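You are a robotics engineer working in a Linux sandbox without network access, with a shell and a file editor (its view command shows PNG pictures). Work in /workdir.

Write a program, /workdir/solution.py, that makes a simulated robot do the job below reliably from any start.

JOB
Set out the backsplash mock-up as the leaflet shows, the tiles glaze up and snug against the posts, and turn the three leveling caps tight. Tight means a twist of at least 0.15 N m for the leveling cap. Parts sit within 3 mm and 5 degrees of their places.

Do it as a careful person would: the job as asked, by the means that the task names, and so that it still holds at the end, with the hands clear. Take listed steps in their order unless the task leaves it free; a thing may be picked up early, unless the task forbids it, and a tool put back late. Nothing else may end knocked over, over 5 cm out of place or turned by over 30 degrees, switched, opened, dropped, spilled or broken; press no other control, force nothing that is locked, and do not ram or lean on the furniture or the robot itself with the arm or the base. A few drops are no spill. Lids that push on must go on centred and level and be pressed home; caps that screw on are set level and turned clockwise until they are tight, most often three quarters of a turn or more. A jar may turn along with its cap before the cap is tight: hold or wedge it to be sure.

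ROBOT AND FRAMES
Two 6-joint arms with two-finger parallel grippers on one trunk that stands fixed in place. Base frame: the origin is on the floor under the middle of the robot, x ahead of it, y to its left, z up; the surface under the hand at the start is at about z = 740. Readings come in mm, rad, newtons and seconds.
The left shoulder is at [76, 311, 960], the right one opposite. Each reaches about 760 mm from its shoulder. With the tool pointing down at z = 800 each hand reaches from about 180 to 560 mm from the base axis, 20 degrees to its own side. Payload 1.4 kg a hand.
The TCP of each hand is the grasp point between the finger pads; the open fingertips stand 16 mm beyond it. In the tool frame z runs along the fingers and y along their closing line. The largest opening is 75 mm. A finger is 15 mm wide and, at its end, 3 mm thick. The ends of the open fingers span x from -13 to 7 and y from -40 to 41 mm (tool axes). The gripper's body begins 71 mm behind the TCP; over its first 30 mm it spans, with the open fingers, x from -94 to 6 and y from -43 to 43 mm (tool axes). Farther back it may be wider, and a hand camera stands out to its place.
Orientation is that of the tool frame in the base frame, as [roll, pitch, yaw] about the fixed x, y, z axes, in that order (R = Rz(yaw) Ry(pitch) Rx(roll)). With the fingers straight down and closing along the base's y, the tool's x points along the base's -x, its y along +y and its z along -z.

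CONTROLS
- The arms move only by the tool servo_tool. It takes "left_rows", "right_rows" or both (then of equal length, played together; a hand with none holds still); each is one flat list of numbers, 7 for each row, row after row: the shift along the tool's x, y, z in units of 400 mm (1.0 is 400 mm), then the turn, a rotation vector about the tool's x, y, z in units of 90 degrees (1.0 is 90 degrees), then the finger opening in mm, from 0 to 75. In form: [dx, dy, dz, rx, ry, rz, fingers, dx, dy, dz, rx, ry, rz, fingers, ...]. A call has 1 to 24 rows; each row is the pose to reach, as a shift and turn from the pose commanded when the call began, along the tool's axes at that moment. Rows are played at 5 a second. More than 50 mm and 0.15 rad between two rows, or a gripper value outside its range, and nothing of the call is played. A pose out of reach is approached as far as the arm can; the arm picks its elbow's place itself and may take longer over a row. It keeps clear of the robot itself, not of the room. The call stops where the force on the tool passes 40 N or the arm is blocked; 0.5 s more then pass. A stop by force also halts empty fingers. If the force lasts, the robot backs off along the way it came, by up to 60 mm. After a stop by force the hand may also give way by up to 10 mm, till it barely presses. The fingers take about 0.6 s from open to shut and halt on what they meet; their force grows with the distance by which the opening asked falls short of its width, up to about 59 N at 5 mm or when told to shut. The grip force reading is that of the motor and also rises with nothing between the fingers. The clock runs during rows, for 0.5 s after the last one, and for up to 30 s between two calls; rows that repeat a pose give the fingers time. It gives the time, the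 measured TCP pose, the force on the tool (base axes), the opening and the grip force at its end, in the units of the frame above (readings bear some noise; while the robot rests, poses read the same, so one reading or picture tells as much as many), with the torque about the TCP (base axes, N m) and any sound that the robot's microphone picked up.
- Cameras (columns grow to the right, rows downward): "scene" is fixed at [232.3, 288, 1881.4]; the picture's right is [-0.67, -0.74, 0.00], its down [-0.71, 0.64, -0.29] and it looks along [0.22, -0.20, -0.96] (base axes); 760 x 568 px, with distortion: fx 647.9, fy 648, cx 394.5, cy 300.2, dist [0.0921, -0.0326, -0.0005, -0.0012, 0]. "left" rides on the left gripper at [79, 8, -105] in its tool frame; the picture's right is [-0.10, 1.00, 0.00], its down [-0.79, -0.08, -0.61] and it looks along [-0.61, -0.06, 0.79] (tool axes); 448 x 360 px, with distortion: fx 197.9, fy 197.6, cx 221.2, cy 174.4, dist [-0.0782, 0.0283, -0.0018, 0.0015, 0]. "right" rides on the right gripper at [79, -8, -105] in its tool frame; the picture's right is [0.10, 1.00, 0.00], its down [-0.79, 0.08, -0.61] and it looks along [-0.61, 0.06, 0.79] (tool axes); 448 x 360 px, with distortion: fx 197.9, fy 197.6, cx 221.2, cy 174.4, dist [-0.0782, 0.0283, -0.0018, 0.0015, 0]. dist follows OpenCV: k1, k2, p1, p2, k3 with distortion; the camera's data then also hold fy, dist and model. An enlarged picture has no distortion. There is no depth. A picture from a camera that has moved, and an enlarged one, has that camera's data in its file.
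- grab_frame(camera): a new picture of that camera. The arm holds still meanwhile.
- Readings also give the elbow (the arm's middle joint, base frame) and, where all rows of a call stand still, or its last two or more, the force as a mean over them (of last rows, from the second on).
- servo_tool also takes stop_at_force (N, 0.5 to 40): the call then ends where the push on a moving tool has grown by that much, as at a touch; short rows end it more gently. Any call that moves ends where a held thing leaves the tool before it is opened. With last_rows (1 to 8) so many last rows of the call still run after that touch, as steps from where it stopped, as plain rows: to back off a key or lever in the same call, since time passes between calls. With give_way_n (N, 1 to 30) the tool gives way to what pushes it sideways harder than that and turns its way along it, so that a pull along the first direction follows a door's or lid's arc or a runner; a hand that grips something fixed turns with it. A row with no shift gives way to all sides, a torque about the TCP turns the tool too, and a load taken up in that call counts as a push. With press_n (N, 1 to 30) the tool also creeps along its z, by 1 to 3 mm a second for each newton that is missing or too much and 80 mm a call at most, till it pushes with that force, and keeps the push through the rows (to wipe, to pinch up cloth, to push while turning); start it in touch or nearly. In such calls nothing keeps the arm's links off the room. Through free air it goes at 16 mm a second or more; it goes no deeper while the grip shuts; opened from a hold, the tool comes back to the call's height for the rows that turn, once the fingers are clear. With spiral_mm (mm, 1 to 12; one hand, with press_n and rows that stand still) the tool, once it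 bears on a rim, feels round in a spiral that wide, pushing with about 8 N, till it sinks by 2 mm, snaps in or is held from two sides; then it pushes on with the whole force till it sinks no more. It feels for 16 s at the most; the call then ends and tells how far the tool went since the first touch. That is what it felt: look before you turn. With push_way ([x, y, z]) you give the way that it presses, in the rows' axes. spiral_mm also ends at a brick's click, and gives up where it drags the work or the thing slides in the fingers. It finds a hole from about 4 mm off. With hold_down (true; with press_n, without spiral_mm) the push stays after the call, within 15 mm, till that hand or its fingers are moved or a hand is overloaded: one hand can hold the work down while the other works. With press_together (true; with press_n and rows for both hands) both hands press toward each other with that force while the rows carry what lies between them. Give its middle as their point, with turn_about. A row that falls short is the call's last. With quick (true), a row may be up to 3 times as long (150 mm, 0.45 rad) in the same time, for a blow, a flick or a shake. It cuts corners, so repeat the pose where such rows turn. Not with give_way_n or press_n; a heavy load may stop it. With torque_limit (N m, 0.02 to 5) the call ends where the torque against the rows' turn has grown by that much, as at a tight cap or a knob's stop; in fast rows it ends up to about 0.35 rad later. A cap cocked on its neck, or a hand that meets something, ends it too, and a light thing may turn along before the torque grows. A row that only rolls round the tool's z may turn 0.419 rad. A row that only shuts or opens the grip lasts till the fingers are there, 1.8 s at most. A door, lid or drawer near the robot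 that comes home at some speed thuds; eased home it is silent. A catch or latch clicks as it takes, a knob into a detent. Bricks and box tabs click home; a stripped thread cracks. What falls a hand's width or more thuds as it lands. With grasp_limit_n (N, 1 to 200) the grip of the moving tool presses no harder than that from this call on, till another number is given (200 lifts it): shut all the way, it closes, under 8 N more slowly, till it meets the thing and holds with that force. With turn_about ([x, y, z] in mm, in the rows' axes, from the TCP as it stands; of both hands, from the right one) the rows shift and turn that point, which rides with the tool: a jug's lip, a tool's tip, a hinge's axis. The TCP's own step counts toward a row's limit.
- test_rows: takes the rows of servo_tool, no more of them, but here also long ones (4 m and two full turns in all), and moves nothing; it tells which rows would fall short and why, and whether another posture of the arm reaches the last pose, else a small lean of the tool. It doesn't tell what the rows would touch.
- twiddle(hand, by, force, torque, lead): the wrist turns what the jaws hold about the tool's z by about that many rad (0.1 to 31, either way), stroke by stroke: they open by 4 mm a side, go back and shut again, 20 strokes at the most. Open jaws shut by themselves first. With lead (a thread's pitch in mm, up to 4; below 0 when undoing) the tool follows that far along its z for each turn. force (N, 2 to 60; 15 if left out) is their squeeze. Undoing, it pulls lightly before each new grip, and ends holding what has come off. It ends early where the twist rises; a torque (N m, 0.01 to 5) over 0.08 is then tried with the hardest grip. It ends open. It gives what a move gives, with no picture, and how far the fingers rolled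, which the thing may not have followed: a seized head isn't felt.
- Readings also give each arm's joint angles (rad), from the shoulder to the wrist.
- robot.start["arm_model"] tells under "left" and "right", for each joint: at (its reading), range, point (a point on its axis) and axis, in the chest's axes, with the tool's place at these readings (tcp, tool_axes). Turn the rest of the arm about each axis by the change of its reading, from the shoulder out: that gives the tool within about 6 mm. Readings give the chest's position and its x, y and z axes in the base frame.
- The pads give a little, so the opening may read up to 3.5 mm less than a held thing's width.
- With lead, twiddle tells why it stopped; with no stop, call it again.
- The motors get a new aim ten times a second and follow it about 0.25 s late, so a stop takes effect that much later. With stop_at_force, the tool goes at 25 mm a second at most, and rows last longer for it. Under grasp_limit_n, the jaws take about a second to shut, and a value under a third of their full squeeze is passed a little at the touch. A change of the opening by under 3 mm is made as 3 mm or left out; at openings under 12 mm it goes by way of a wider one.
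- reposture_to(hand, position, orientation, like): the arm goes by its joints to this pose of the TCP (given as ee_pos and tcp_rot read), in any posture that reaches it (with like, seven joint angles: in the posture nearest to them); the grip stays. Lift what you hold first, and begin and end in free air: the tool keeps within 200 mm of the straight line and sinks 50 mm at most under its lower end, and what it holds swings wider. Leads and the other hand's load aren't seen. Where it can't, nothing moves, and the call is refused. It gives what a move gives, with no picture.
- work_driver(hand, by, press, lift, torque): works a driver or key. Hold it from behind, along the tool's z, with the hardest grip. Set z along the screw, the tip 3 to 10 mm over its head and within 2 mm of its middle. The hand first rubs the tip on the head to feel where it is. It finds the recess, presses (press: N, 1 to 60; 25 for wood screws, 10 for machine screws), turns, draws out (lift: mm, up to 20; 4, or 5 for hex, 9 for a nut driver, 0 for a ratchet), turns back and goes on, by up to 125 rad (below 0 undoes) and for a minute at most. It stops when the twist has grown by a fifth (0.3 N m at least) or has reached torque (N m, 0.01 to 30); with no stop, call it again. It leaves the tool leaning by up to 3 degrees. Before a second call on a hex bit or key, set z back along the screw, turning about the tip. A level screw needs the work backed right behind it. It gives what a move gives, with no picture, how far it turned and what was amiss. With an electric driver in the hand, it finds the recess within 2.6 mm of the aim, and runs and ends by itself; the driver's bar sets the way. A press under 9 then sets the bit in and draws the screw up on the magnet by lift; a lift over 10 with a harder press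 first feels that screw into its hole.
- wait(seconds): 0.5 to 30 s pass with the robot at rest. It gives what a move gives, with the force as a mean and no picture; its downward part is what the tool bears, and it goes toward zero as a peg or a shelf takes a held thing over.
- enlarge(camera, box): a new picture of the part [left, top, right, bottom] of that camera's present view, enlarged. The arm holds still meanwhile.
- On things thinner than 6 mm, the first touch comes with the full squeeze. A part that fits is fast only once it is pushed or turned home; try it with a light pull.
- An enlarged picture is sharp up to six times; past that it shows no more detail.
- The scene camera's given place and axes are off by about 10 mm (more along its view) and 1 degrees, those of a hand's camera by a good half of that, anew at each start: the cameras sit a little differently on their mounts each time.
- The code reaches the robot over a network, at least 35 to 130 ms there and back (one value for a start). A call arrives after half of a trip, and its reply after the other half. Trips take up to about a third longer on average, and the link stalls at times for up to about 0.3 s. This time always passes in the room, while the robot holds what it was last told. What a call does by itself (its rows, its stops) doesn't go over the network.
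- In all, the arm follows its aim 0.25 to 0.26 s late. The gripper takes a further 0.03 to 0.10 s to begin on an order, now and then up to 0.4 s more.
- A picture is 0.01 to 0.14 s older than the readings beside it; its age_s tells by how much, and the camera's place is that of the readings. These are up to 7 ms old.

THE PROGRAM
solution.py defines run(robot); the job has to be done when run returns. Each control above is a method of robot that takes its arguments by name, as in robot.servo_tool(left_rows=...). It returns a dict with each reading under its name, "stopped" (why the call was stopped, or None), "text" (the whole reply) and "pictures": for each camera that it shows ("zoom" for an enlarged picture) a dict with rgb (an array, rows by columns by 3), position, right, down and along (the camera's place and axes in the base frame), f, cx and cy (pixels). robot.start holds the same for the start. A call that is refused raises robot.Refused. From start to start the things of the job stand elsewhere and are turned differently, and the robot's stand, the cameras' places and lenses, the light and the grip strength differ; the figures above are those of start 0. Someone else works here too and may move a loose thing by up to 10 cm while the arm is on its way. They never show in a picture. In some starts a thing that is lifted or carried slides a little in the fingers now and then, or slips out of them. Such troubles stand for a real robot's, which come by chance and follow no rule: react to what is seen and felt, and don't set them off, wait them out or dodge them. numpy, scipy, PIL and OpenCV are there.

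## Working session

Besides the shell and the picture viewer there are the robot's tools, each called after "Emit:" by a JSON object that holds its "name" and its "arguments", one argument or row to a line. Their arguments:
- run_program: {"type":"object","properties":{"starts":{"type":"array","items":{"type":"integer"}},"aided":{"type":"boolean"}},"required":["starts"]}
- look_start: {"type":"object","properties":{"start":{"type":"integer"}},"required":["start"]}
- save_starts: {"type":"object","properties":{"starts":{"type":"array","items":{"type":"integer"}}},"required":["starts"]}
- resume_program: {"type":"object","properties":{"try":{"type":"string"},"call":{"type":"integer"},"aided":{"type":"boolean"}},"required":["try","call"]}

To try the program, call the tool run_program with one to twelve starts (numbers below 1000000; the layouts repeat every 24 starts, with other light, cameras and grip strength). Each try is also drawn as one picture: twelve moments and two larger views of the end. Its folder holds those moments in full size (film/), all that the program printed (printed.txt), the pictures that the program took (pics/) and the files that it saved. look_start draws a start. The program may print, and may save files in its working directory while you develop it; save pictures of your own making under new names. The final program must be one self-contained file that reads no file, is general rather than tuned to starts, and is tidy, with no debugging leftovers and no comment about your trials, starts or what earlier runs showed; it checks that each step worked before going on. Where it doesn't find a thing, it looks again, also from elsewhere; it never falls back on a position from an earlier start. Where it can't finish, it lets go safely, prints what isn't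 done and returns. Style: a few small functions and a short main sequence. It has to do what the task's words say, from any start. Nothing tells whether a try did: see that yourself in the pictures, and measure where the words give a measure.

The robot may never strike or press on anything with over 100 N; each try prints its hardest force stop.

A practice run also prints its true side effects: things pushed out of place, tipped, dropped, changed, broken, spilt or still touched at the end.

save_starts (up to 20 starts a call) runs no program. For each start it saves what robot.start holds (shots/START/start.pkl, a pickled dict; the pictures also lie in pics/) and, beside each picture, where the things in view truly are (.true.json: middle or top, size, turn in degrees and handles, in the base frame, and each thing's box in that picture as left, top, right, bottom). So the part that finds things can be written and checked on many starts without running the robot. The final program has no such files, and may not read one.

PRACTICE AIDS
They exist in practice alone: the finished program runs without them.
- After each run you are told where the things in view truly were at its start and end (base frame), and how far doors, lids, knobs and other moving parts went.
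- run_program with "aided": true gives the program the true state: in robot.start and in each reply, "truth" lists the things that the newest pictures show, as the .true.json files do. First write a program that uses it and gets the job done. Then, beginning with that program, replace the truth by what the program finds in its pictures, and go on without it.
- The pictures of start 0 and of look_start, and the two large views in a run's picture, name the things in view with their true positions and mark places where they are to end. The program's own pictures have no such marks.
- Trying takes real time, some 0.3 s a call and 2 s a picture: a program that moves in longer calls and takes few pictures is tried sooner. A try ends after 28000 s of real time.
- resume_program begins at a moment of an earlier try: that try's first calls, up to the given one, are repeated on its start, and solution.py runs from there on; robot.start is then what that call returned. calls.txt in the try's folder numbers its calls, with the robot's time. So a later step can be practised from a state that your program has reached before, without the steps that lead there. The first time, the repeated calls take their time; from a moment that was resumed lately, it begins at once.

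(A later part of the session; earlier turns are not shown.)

```bash
cd /workdir/dev; wc -l src/*; grep -n "^def \|^class " src/70_skills.py src/80_job.py src/50_bench.py
```

```text
    87 src/10_geo.py
   140 src/20_shapes.py
   262 src/30_arm.py
   208 src/40_vision.py
   100 src/42_map.py
    36 src/44_calib.py
   310 src/50_bench.py
   313 src/60_plan.py
   455 src/70_skills.py
    84 src/80_job.py
  1995 total
src/70_skills.py:5:def approach(bench, plan, opening):
src/70_skills.py:20:def pick(bench, plan):
src/70_skills.py:40:def let_go(arm, rise=30):
src/70_skills.py:47:def put_down(bench, arm, spot):
src/70_skills.py:56:def drag(bench, plan, press=4.5):
src/70_skills.py:76:def slide(bench, tile, way):
src/70_skills.py:83:def roll_over(bench, trim):
src/70_skills.py:93:def push_off(bench, tile):
src/70_skills.py:102:def fetch(bench, slot):
src/70_skills.py:125:def hover_over(bench, plan, slot, height):
src/70_skills.py:137:def offset_of(bench, thing):
src/70_skills.py:144:def inspect(bench, thing):
src/70_skills.py:161:def leave_in(arm, slot):
src/70_skills.py:167:def lay_far_tile(bench, plan, slot):
src/70_skills.py:178:def snug_far_tile(bench, tile):
src/70_skills.py:197:def lay_near_tile(bench, plan, slot):
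src/70_skills.py:207:def push(bench, tile, way, beyond):
src/70_skills.py:232:def snug_near_tile(bench, tile):
src/70_skills.py:250:def lower_into(bench, arm, aim, within, depth):
src/70_skills.py:260:def find_joint(bench, arm, slot):
src/70_skills.py:273:def set_spacer(bench, plan, slot):
src/70_skills.py:293:def open_joint(bench, slot):
src/70_skills.py:303:def close_row(bench):
src/70_skills.py:317:def snug_spacer(bench, spacer):
src/70_skills.py:331:def about(slot, motion):
src/70_skills.py:337:def hang_trim(bench, plan, slot):
src/70_skills.py:356:def hole_miss(bench, trim, pin):
src/70_skills.py:369:def snug_trim(bench, trim):
src/70_skills.py:383:def start_cap(bench, plan, slot):
src/70_skills.py:396:def height_of_cap(bench, arm, cap):
src/70_skills.py:413:def bears_twist(bench, arm, slot):
src/70_skills.py:425:def tighten(bench, cap):
src/80_job.py:5:def set_aside(bench):
src/80_job.py:15:def fill(bench, slot, place, secure):
src/80_job.py:47:def in_order(bench, slots):
src/80_job.py:60:def work_through(bench):
src/80_job.py:71:def run(robot):
src/50_bench.py:14:def outer_points(arm):
src/50_bench.py:19:class Bench:
src/50_bench.py:284:def resting_on(floor, thing, poses):
src/50_bench.py:289:def resting_poses(thing, floor):
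src/50_bench.py:298:def propped_poses(thing, level):
src/50_bench.py:305:def at_rest(pose, thing):
```

```bash
cd /workdir/dev; sed -n '/^def height_of_cap/,$p' src/70_skills.py; sed -n '/^def bears_twist/,/^def [a-z]*(/p' src/70_skills.py | head -5
```

```text
def height_of_cap(bench, arm, cap):
    """Measures how high the cap still is over its seat."""
    seat = bench.board.pose @ cap.slot.seat
    guess = seat @ shift(z=offset_of(bench, cap)[Z])
    view = bench.close_up(arm, cap)
    for aside in (0.7, 4):
        fit = Fit(view, 'cap', guess, [aside, aside, 2, 0.005, 0.005, 0.01], search=4 + aside)
        if fit.score > 0.6:
            break
    if fit.score < 0.4:
        cap.slot, cap.measured = None, False
        raise Trouble('the cap is not on its post')
    height = np.clip((fit.pose - seat)[Z, 3], 0, THREAD)
    cap.pose = seat @ shift(z=height)
    return height


def bears_twist(bench, arm, slot):
    """Twists the cap with the hardest grip; tells whether it bore well over the twist that counts as tight."""
    arm.grip(0)
    for _ in range(2):
        onward = bench.board.pose @ about(slot, turn(Z, -DEG)) @ inv(bench.board.pose)
        arm.glide(onward @ arm.pose, force=(0, 0, 0, 0, 0, -2000 * TIGHT), relax=False)
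    lag = arm.aim - arm.q - arm.lead(arm.q)
    twist = (abs(lag[5]) - FRICTION[5]) * STIFFNESS[5] / abs(arm.pose[Z, Z])
    arm.glide(arm.pose)
    return twist > 1.9 * TIGHT


def tighten(bench, cap):
    """Turns the cap down stroke by stroke, with a grip so light that it slips at the seat, till it is tight."""
    plan, wide = plan_turning(bench, cap), GRIPS['cap'].wide
    if not np.isfinite(plan.cost):
        raise Trouble('%s cannot be turned' % cap.slot)
    arm, sinking = plan.arm, np.arange(len(plan.grasp)) * PITCH / 36

    def stroke(height):
        return bench.board.pose @ cap.slot.seat @ shift(z=np.maximum(height - sinking, 0)) @ plan.grasp

    bench.hover(arm, cap.slot.seat @ shift(z=THREAD + 35) @ plan.grasp[0], wide)
    height = height_of_cap(bench, arm, cap)
    to_go, tight = height + 1, False
    arm.settle_at(stroke(height)[0])
    for _ in range(int(2 * THREAD / sinking[-1])):
        tight = to_go < 0 and bears_twist(bench, arm, cap.slot)
        if tight:
            break
        arm.grip(0, grasp_limit_n=12)
        arm.glide(*stroke(height)[1:], pace=0.85, torque_limit=0.25)
        arm.grip(wide, grasp_limit_n=200)
        reached = norm(to_step(inv(arm.pose) @ stroke(height))[:, 3:], axis=1).argmin()
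        cap.pose = shift(z=-min(sinking[reached], height)) @ cap.pose
        arm.glide(*stroke(height - sinking[reached])[reached::-1], pace=1.2)
        height = height_of_cap(bench, arm, cap)
        to_go = max(to_go - sinking[reached if height > 2.5 else -1], height - 2.5)
    arm.grip(wide)
    arm.glide(shift(z=30) @ arm.pose)
    if not tight:
        raise Trouble('%s does not get tight' % cap.slot)
    return True
def bears_twist(bench, arm, slot):
    """Twists the cap with the hardest grip; tells whether it bore well over the twist that counts as tight."""
    arm.grip(0)
    for _ in range(2):
        onward = bench.board.pose @ about(slot, turn(Z, -DEG)) @ inv(bench.board.pose)
```

```bash
cd /workdir/dev; cat src/50_bench.py src/80_job.py
```

```text
# ---------------------------------------------------------------- the bench

SWEET_RAY = np.array([0, -0.34, 0.94])
GOOD, PATIENCE = 0.78, 4000
VIEWPOINTS = [(0, 0), (10, 50), (10, -50)]

# Views of the board for the calibration: lean, roll, spin, distance, and a shift along the board.
CALIBRATION_VIEWS = [(5, 0, 0, 260, 0), (35, 0, 0, 230, 50), (-10, 0, 0, 190, -50), (30, 0, 60, 220, 0),
                     (0, 0, 95, 190, 50), (10, -25, 80, 200, -50), (15, -25, 0, 210, 0), (15, 25, 0, 210, 50),
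                     (10, 25, -80, 200, -50), (0, 0, -95, 190, 0), (30, 0, -60, 220, 50)]


def outer_points(arm):
    """Points of the hand and of what it holds, in the tool frame."""
    return np.vstack([hand_points(arm.opening)] + ([carry(arm.grasp, arm.held.points)] if arm.held else []))


class Bench:
    """The arms and what is known of the table."""

    def __init__(self, robot):
        self.arms = [Arm(robot, 'left'), Arm(robot, 'right')]
        self.top, self.board, self.things, self.surveys = None, None, [], 0
        self.done, self.lost_on_board, self.misses = [], set(), defaultdict(list)

    def all_but(self, *things):
        return [thing for thing in self.things if thing not in things]

    def part_in(self, slot):
        return next((thing for thing in self.things if thing.slot is slot), None)

    def attempts(self, count):
        """Counts attempts at something; once the job has taken long, only a third of them are made."""
        return takewhile(lambda made: 3 * made < count or max(arm.reply['time'] for arm in self.arms) < PATIENCE, range(count))

    def on_board(self, thing, margin=0):
        return np.all(np.abs(carry(inv(self.board.pose), [thing.place])[0, :2]) < (185 + margin, 80 + margin))

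    def headroom(self, points):
        """How far each set of points lies above the height at which it can pass over everything."""
        floor = np.full(points.shape[:-1], TABLE + (48 if self.board else 85))
        if self.board:
            over = np.all(np.abs(carry(inv(self.board.pose), points)[..., :2]) < (225, 120), -1)
            floor[over] = BOARD_TOP + (58 if any(thing.slot for thing in self.things if thing.kind == 'cap') else 48)
        return (points[..., 2] - floor).min(-1)

    def route(self, arm, q, spare):
        """Joint positions that rise clear of everything, swing over and come down at q."""
        points = outer_points(arm)
        poses = arm.true_pose(np.linspace(arm.q, q, 24))
        placed = carry(poses, points)
        limit = min([thing.corners[:, 0].min() - 25 for thing in self.things if thing.kind == 'leaflet'], default=700)
        over = shift(-np.maximum(placed[..., 0].max(1) - max(limit, placed[[0, -1], :, 0].max()), 0)) @ poses
        rise = maximum_filter1d(np.maximum(spare - self.headroom(carry(over, points)), 0), 5)
        over = shift(z=rise) @ over
        over = shift(maximum_filter1d(np.maximum(-body_gap(over), 0), 3)) @ over
        path = arm.joints(np.vstack([straight(poses[0], over[0]), over, straight(over[-1], poses[-1])]))
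        path += np.maximum(min(STIFF_ELBOW - 0.1, arm.q[2], q[2]) - path[:, 2:3], 0) * DRAW_IN
        return np.clip(path, LOWEST, HIGHEST)

    def travel(self, arm, q, opening=None):
        """Takes an arm to the joint position q, with the other one out of its way."""
        if slack(q) < -0.02:
            raise Trouble('the %s arm cannot reach there' % arm.side)
        for other in self.arms:
            if other is not arm and not other.is_parked and q is not arm.parked:
                self.travel(other, other.parked)
        arm.adrift |= arm.is_parked
        for spare, pace in ((0, 1), (15, 0.6), (40, 0.4)):
            arm.anchor()
            if arm.follow(self.route(arm, q, spare), opening, pace):
                return arm.anchor()
        raise Trouble('the %s arm was stopped on its way' % arm.side)

    def face(self, point, lean=0, roll=0, spin=0, distance=200, arms=None):
        """Brings a camera to look at a point, as nearly in the given way as it can; gives its arm, or None."""
        tilt, twist, farther = grid(np.arange(-40, 62, 4), (0, 40, -40, 80, -80), (0, 50))
        best = np.inf, None, None
        for arm in arms or self.arms:
            away, relief = (point - arm.base[:3, 3])[:2], Relief(self.all_but(arm.held))
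            tools = (turn(Z, np.arctan2(away[1], away[0])) @ turn(Y, -(lean + tilt) * DEG)
                     @ turn(X, roll * DEG) @ turn(Z, (spin + twist) * DEG) @ DOWN)
            tools[:, :3, 3] = point - carry(tools @ arm.camera, SWEET_RAY * (distance + farther)[:, None, None])[:, 0]
            q, placed = arm.joints(tools), carry(tools, outer_points(arm))
            fine = (slack(q) > 0) & (q[:, 2] > STIFF_ELBOW) & (self.headroom(placed) > -8) & (body_gap(tools) > 8)
            cost = np.abs(tilt) + 1.5 * np.abs(twist) + farther + norm(away) / 4 + 22 * arm.is_parked
            cost[~fine | (relief.clearance(placed, 20) < 0)] = np.inf
            best = min(best, (cost.min(), arm, q[cost.argmin()]), key=lambda choice: choice[0])
        _, arm, q = best
        if arm:
            self.travel(arm, q, None if arm.held else 75)
        return arm

    def survey(self, sideways=1):
        """Pictures of the whole table."""
        views = []
        for arm in self.arms:
            for azimuth in np.array([42, 21, 0, -21, -42]) * DEG * arm.outward:
                point = carry(flat(arm.base, TABLE) @ turn(Z, azimuth), [(440, 0, 0)])[0]
                if self.face(point, 0, 15 * arm.outward * sideways, -90 * arm.outward * sideways, 330, [arm]):
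                    views.append(View(arm))
        return views

    def take_stock(self):
        """Finds the board, calibrates the arms on it, and finds the parts."""
        views = []
        for sideways in (1, -1, 0):
            views += self.survey(sideways)
            self.top, self.things = read_map(views)
            self.board = next((thing for thing in self.things if thing.kind == 'board'), None)
            if self.board:
                break
        else:
            raise Trouble('the board was not found')
        fits = []
        for arm in self.arms[::-1]:
            for lean, roll, spin, distance, aside in CALIBRATION_VIEWS:
                along = np.clip(carry(inv(self.board.pose), [arm.base[:3, 3]])[0, 0], -60, 60) + aside
                if self.face(carry(self.board.pose, [(along, 0, 0)])[0], lean, roll, spin, distance, [arm]):
                    views.append(View(arm))
                    fit = self.find_board(views[-1], either_way=not fits)
                    if fit.score > GOOD:
                        self.board.pose = self.board.pose if fits else flat(fit.pose, BOARD_TOP)
                        fits.append(fit)
                        calibrate(self.arms, fits, self.board)
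            if sum(fit.view.arm is arm for fit in fits) < 4:
                raise Trouble('the %s camera could not measure the board' % arm.side)
        self.top, things = read_map(views)
        self.things = [self.board] + [thing for thing in things if thing.kind != 'board' and not self.on_board(thing)]

    def strangers(self, views, known):
        """The parts in the views, on the table or on the board, that are not among the known ones."""
        found = [thing for floor in (TABLE, BOARD_TOP) for thing in spot_things(views, floor, known)
                 if thing.kind in GRIPS and self.top.depth(thing.place) > 10
                 and (self.on_board(thing) if floor > TABLE else not self.on_board(thing, 5))]
        if all(thing.kind != 'trim' for thing in known + found):
            found += spot_fallen_trim(views, self.board.pose)
        return found

    def look_again(self):
        """Surveys the table anew, from another side, and adds the parts that are not accounted for."""
        self.surveys += 1
        self.things += self.strangers(self.survey((1, -1, 0)[self.surveys % 3]), self.things)

    def examine(self, thing):
        """Measures a thing that lies about, or near where it was, from several sides if need be; else forgets it."""
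        if self.on_board(thing, 10):
            self.lost_on_board.add(thing.kind)
        for lean, spin in VIEWPOINTS + VIEWPOINTS[:1]:
            arm = self.face(thing.place, lean, 0, spin, 250 if thing.kind == 'trim' else 190)
            if arm:
                if self.measure(arm, thing, afresh=True) and (thing.kind != 'trim' or self.measure_end(thing)):
                    return True
                near = [found for found in self.strangers([View(arm)], self.all_but(thing)) if found.kind == thing.kind]
                thing.pose = min(near + [thing] * (not near), key=lambda found: norm(found.place - thing.place)).pose
        self.things.remove(thing)
        return False

    def loose(self, kind):
        """The measured parts of a kind that are not yet in place; only those on the board if some lie there."""
        for look in self.attempts(5):
            if look:
                self.look_again()
            things = [thing for thing in self.things if thing.kind == kind and not thing.slot]
            things = [thing for thing in things if self.on_board(thing)] or things
            things = [thing for thing in things if thing.measured or self.examine(thing)]
            if sum(thing.kind == kind for thing in self.things) >= sum(slot.kind == kind for slot in SLOTS):
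                self.lost_on_board.discard(kind)
            if things and kind not in self.lost_on_board:
                return things
        raise Trouble('a %s cannot be found' % kind)

    def find_board(self, view, either_way=False):
        return max((best_fit(view, 'board', around(self.board.pose @ turn(Z, angle), 20, 2), [20, 20, 15, 0.06, 0.06, 0.06],
                             pivot=view.tool, search=15) for angle in (0, np.pi)[:1 + either_way]), key=lambda fit: fit.score)

    def move_board(self, pose):
        for thing in self.things:
            if thing.slot:
                thing.pose = pose @ inv(self.board.pose) @ thing.pose
        self.board.pose = pose

    def measure_board(self, arm):
        """Updates the board, and with it all that lies on it, from a picture; tells whether that worked."""
        view, screens = View(arm), [thing for thing in self.things if thing.slot or thing is arm.held]
        landmarks = [thing for thing in screens if thing.slot in self.done and thing.slot in BETWEEN_POSTS]
        for scale, needed in ((1, GOOD - 0.08), (4, GOOD)):
            fit = Fit(view, 'board', self.board.pose, scale * np.array([2, 2, 2, 0.006, 0.006, 0.008]),
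                      flat(view.tool, BOARD_TOP), screens, 4 * scale, landmarks)
            if fit.score > needed:
                self.move_board(fit.pose)
                return True
        return False

    def locate_board(self):
        """Makes sure of the board's place from a view of the whole of it, if need be after a new survey."""
        was = self.board.pose
        for lean, spin in VIEWPOINTS:
            arm = self.face(self.board.place, lean, 0, spin, 250)
            if arm and self.measure_board(arm):
                if norm((self.board.pose - was)[:2, 3]) > 12:
                    raise Trouble('the board has moved')
                return
            for found in spot_things(self.survey(), TABLE):
                if found.kind == 'board':
                    self.move_board(found.pose @ turn(Z, np.pi * (found.pose[:3, X] @ was[:3, X] < 0)))
        raise Trouble('the board cannot be found')

    def hover(self, arm, tool, opening=None):
        """Brings the hand to a pose given in the board's frame, and measures the board from there."""
        for first in (True, False):
            self.travel(arm, arm.joints(self.board.pose @ tool), opening)
            if arm.held:
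                self.measure_held(arm)
            if self.measure_board(arm) or not first:
                return
            self.locate_board()

    def close_up(self, arm, thing, margin=22):
        middle = carry(thing.pose, [thing.corners.mean(0)])[0]
        distance = norm(middle - (arm.pose @ arm.camera)[:3, 3])
        return View(arm, middle, np.clip(0.85 * distance / (norm(np.ptp(thing.corners, axis=0)) / 2 + margin), 1, 4))

    def measure(self, arm, thing, afresh=False):
        """Updates a thing that lies about from a close picture; tells whether it was there."""
        view, others = self.close_up(arm, thing), self.all_but(thing)
        if not afresh:
            fit = Fit(view, thing.kind, thing.pose, [0.3 if thing.kind == 'trim' else 8, 8, 1.5, 0.015, 0.015, 0.1], None, others, 7)
        else:
            on_tiles = thing.kind == 'trim' and self.on_board(thing, -28)
            guesses = resting_poses(thing, BOARD_TOP + TILE_THICK * on_tiles if self.on_board(thing) else TABLE)
            fit = best_fit(view, thing.kind, guesses, [8, 8, 2, 0.015, 0.015, 0.25], None, others, 10,
                           enough=GOOD if thing.kind == 'trim' else 2)
            if fit.score < 0.88 and self.on_board(thing, 40) or fit.score <= GOOD and 'tile' in thing.kind:
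                guesses = shift(z=6) @ np.array([*guesses, fit.pose]) if thing.kind in TOPPLED else propped_poses(thing, guesses[0])
                fit = best_fit(view, thing.kind, [*guesses, fit.pose], [8, 8, 10, 0.15, 0.15, 0.25], None, others, 10)
        twins = [other for other in others if other.kind == thing.kind and other.measured and norm(other.place - fit.pose[:3, 3]) < 7]
        if fit.score <= GOOD or twins or self.is_phantom(Thing(thing.kind, fit.pose), view):
            return False
        thing.pose, thing.measured = at_rest(fit.pose, thing), True
        return True

    def is_phantom(self, match, view):
        """Whether a match hangs in mid-air, or lies behind the board and so is only the board's own edge or print."""
        middle, eye = carry(inv(self.board.pose), [*carry(match.pose, [5 * UP]), view.pose[:3, 3]])
        afloat = carry(match.pose, match.corners)[:, Z].min() > TABLE + 10 and not self.on_board(match, 10)
        return afloat or self.board.solids[0].hides(middle[None], eye, 0).any()

    def measure_end(self, trim, end=None):
        """Updates the trim from a close picture of an end, which alone shows where it lies lengthwise; gives that view, or None."""
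        end = end or min(PINS, key=lambda x: min(norm((trim.pose @ shift(x) - arm.base)[:2, 3]) for arm in self.arms))
        aboard, point = self.on_board(trim), carry(trim.pose, [(end, 0, 0)])[0]
        for lean, spin in VIEWPOINTS:
            arm = self.face(point, lean + 12, 0, spin, 170)
            if arm and (not aboard or self.measure_board(arm)):
                fit = best_fit(View(arm, point, 3), 'trim', trim.pose @ shift((0, 9, -9, 18, -18)),
                               [6, 2, 1, 0.01, 0.03 if aboard else 0.003, 0.03],
                               flat(trim.pose @ shift(-end), trim.place[Z]), self.all_but(trim), middle=(end, 0, 0))
                if fit.score > GOOD:
                    trim.pose = fit.pose
                    return fit.view
        return None

    def measure_held(self, arm):
        """Updates how the held thing sits in the fingers."""
        arm.held.pose = arm.pose @ arm.grasp
        view, scores = self.close_up(arm, arm.held), []
        for scale in (1, 3):
            fit = Fit(view, arm.held.kind, arm.held.pose, scale * np.array([1.5, 1, 1.2, 0.01, 0.02, 0.01]),
                      pivot=view.tool @ shift(z=10), search=4 * scale)
            if fit.score > GOOD or fit.score > 0.55 and fit.hits.mean() > 0.65 and arm.held.kind in TOPPLED:
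                arm.held.pose, arm.grasp = fit.pose, arm.camera @ fit.seen
                return
            scores.append(fit.score)
        if max(scores) < 0.35:
            raise Trouble('the %s sits askew in the fingers' % arm.held.kind)


# The turns by which a part can fall over.
TOPPLED = {'spacer': [turn(X, 44 * DEG), turn(X, 106 * DEG), turn(Y, 96.5 * DEG)], 'cap': [turn(X, 97.5 * DEG)]}


def resting_on(floor, thing, poses):
    """The poses, raised or lowered till the thing touches the floor."""
    return shift(z=floor - carry(poses, thing.corners)[..., Z].min(-1)) @ poses


def resting_poses(thing, floor):
    """The ways in which a thing may lie that look alike on the map."""
    middle = shift(z=thing.corners[:, Z].max() / 2)
    level = flat(thing.pose @ middle, 0) @ turn(Z, np.arange(12) * 30 * DEG)
    poses = [level[{'spacer': range(6), 'half tile': [0, 3]}.get(thing.kind, [0])]]
    poses += [level[:1] @ turn(X, 90 * DEG)] if thing.kind == 'trim' else [level @ fall for fall in TOPPLED.get(thing.kind, [])]
    return resting_on(floor, thing, np.vstack(poses) @ inv(middle))


def propped_poses(thing, level):
    """The ways in which a flat thing near a level pose may lie on others or, if it is a tile, lean on the board."""
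    slopes = np.vstack([turn(X, np.array([28, -28]) * DEG), turn(Y, np.array([14, -14]) * DEG)])
    leaning = [around(pose, 12, 1) for pose in resting_on(TABLE, thing, level @ slopes) if 'tile' in thing.kind]
    return np.vstack([shift(z=6) @ around(level, 12, 2), *leaning])


def at_rest(pose, thing):
    """The measured pose of a thing, made level and set on the table or the board where it nearly is so."""
    if pose[Z, Z] > np.cos(min(2.5 * DEG, 2.5 / thing.corners[:, X].max())):
        pose = flat(pose, pose[Z, 3])
    low = carry(pose, thing.corners)[:, Z].min()
    return resting_on(next((floor for floor in (TABLE, BOARD_TOP) if -8 < low - floor < 1), low), thing, pose)


# ---------------------------------------------------------------- the job

def set_aside(bench):
    """Puts down what the hands hold."""
    for arm in bench.arms:
        if arm.held:
            relief = Relief(bench.all_but(arm.held))
            spots = np.vstack(free_spots(relief, bench.top, arm.held)[:, None] @ symmetries(arm.held.kind))
            cost = effort(relief, arm, shift(z=5) @ spots @ inv(arm.grasp), GRIPS[arm.held.kind].wide)
            put_down(bench, arm, spots[np.argmin(cost + norm(spots[:, :2, 3] - arm.pose[:2, 3], axis=1) / 300)])


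def fill(bench, slot, place, secure):
    """Brings a part to the slot and secures it there, taking it again until it sits right; tells whether it got that far.

    It breaks off where an earlier part has left its place, or may have, since a heavy part has fallen on the board.
    """
    for arm in bench.arms:
        arm.shunned = []
    dropped = knocked = False
    for _ in bench.attempts(12):
        try:
            set_aside(bench)
            if not all(bench.part_in(done) for done in bench.done if done is not slot):
                return False
            if dropped and bench.done and WEIGHTS[slot.kind] > 0.5:
                if any(bench.on_board(thing, 15) for thing in bench.loose(slot.kind)):
                    knocked = True
                    fetch(bench, slot)
                if knocked:
                    return False
            dropped = False
            if not bench.part_in(slot):
                place(bench, fetch(bench, slot), slot)
            part = bench.part_in(slot)
            if secure(bench, part):
                return True
            part.slot, part.measured = None, False
        except Trouble as trouble:
            dropped |= isinstance(trouble, Dropped)
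            print('Trying again:', trouble)
    raise Trouble('%s is not in place' % slot)


def in_order(bench, slots):
    """The slots of a step.  The joint nearer to the loose spacers comes first, and is checked again after the other."""
    if slots is not SPACERS:
        return slots
    spacers = [thing.place for thing in bench.things if thing.kind == 'spacer']
    first, second = sorted(slots, key=lambda slot: sum(norm((bench.board.pose @ slot.seat)[:3, 3] - place) for place in spacers))
    return first, second, first


STEPS = [(FAR_ROW, lay_far_tile, snug_far_tile), (NEAR_ROW, lay_near_tile, snug_near_tile),
         (SPACERS, set_spacer, snug_spacer), ([TRIM], hang_trim, snug_trim), (CAPS, start_cap, tighten)]


def work_through(bench):
    """Does the steps in their order, only checking those that are done; tells whether it got to the end."""
    bench.done = []
    for slots, place, secure in STEPS:
        for slot in in_order(bench, slots):
            if not fill(bench, slot, place, secure):
                return False
            bench.done.append(slot)
    return True


def run(robot):
    bench = Bench(robot)
    try:
        bench.take_stock()
        if not any(work_through(bench) for _ in bench.attempts(5)):
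            raise Trouble('parts keep leaving their places')
    except (Trouble, robot.Refused) as trouble:
        print('Stopped: %s.  Not done: %s.' % (trouble, '; '.join(str(slot) for slot in SLOTS if slot not in bench.done)))
    try:
        set_aside(bench)
        for arm in bench.arms:
            bench.travel(arm, arm.parked)
    except (Trouble, robot.Refused) as trouble:
        print('The arms are not parked: %s.' % trouble)
```

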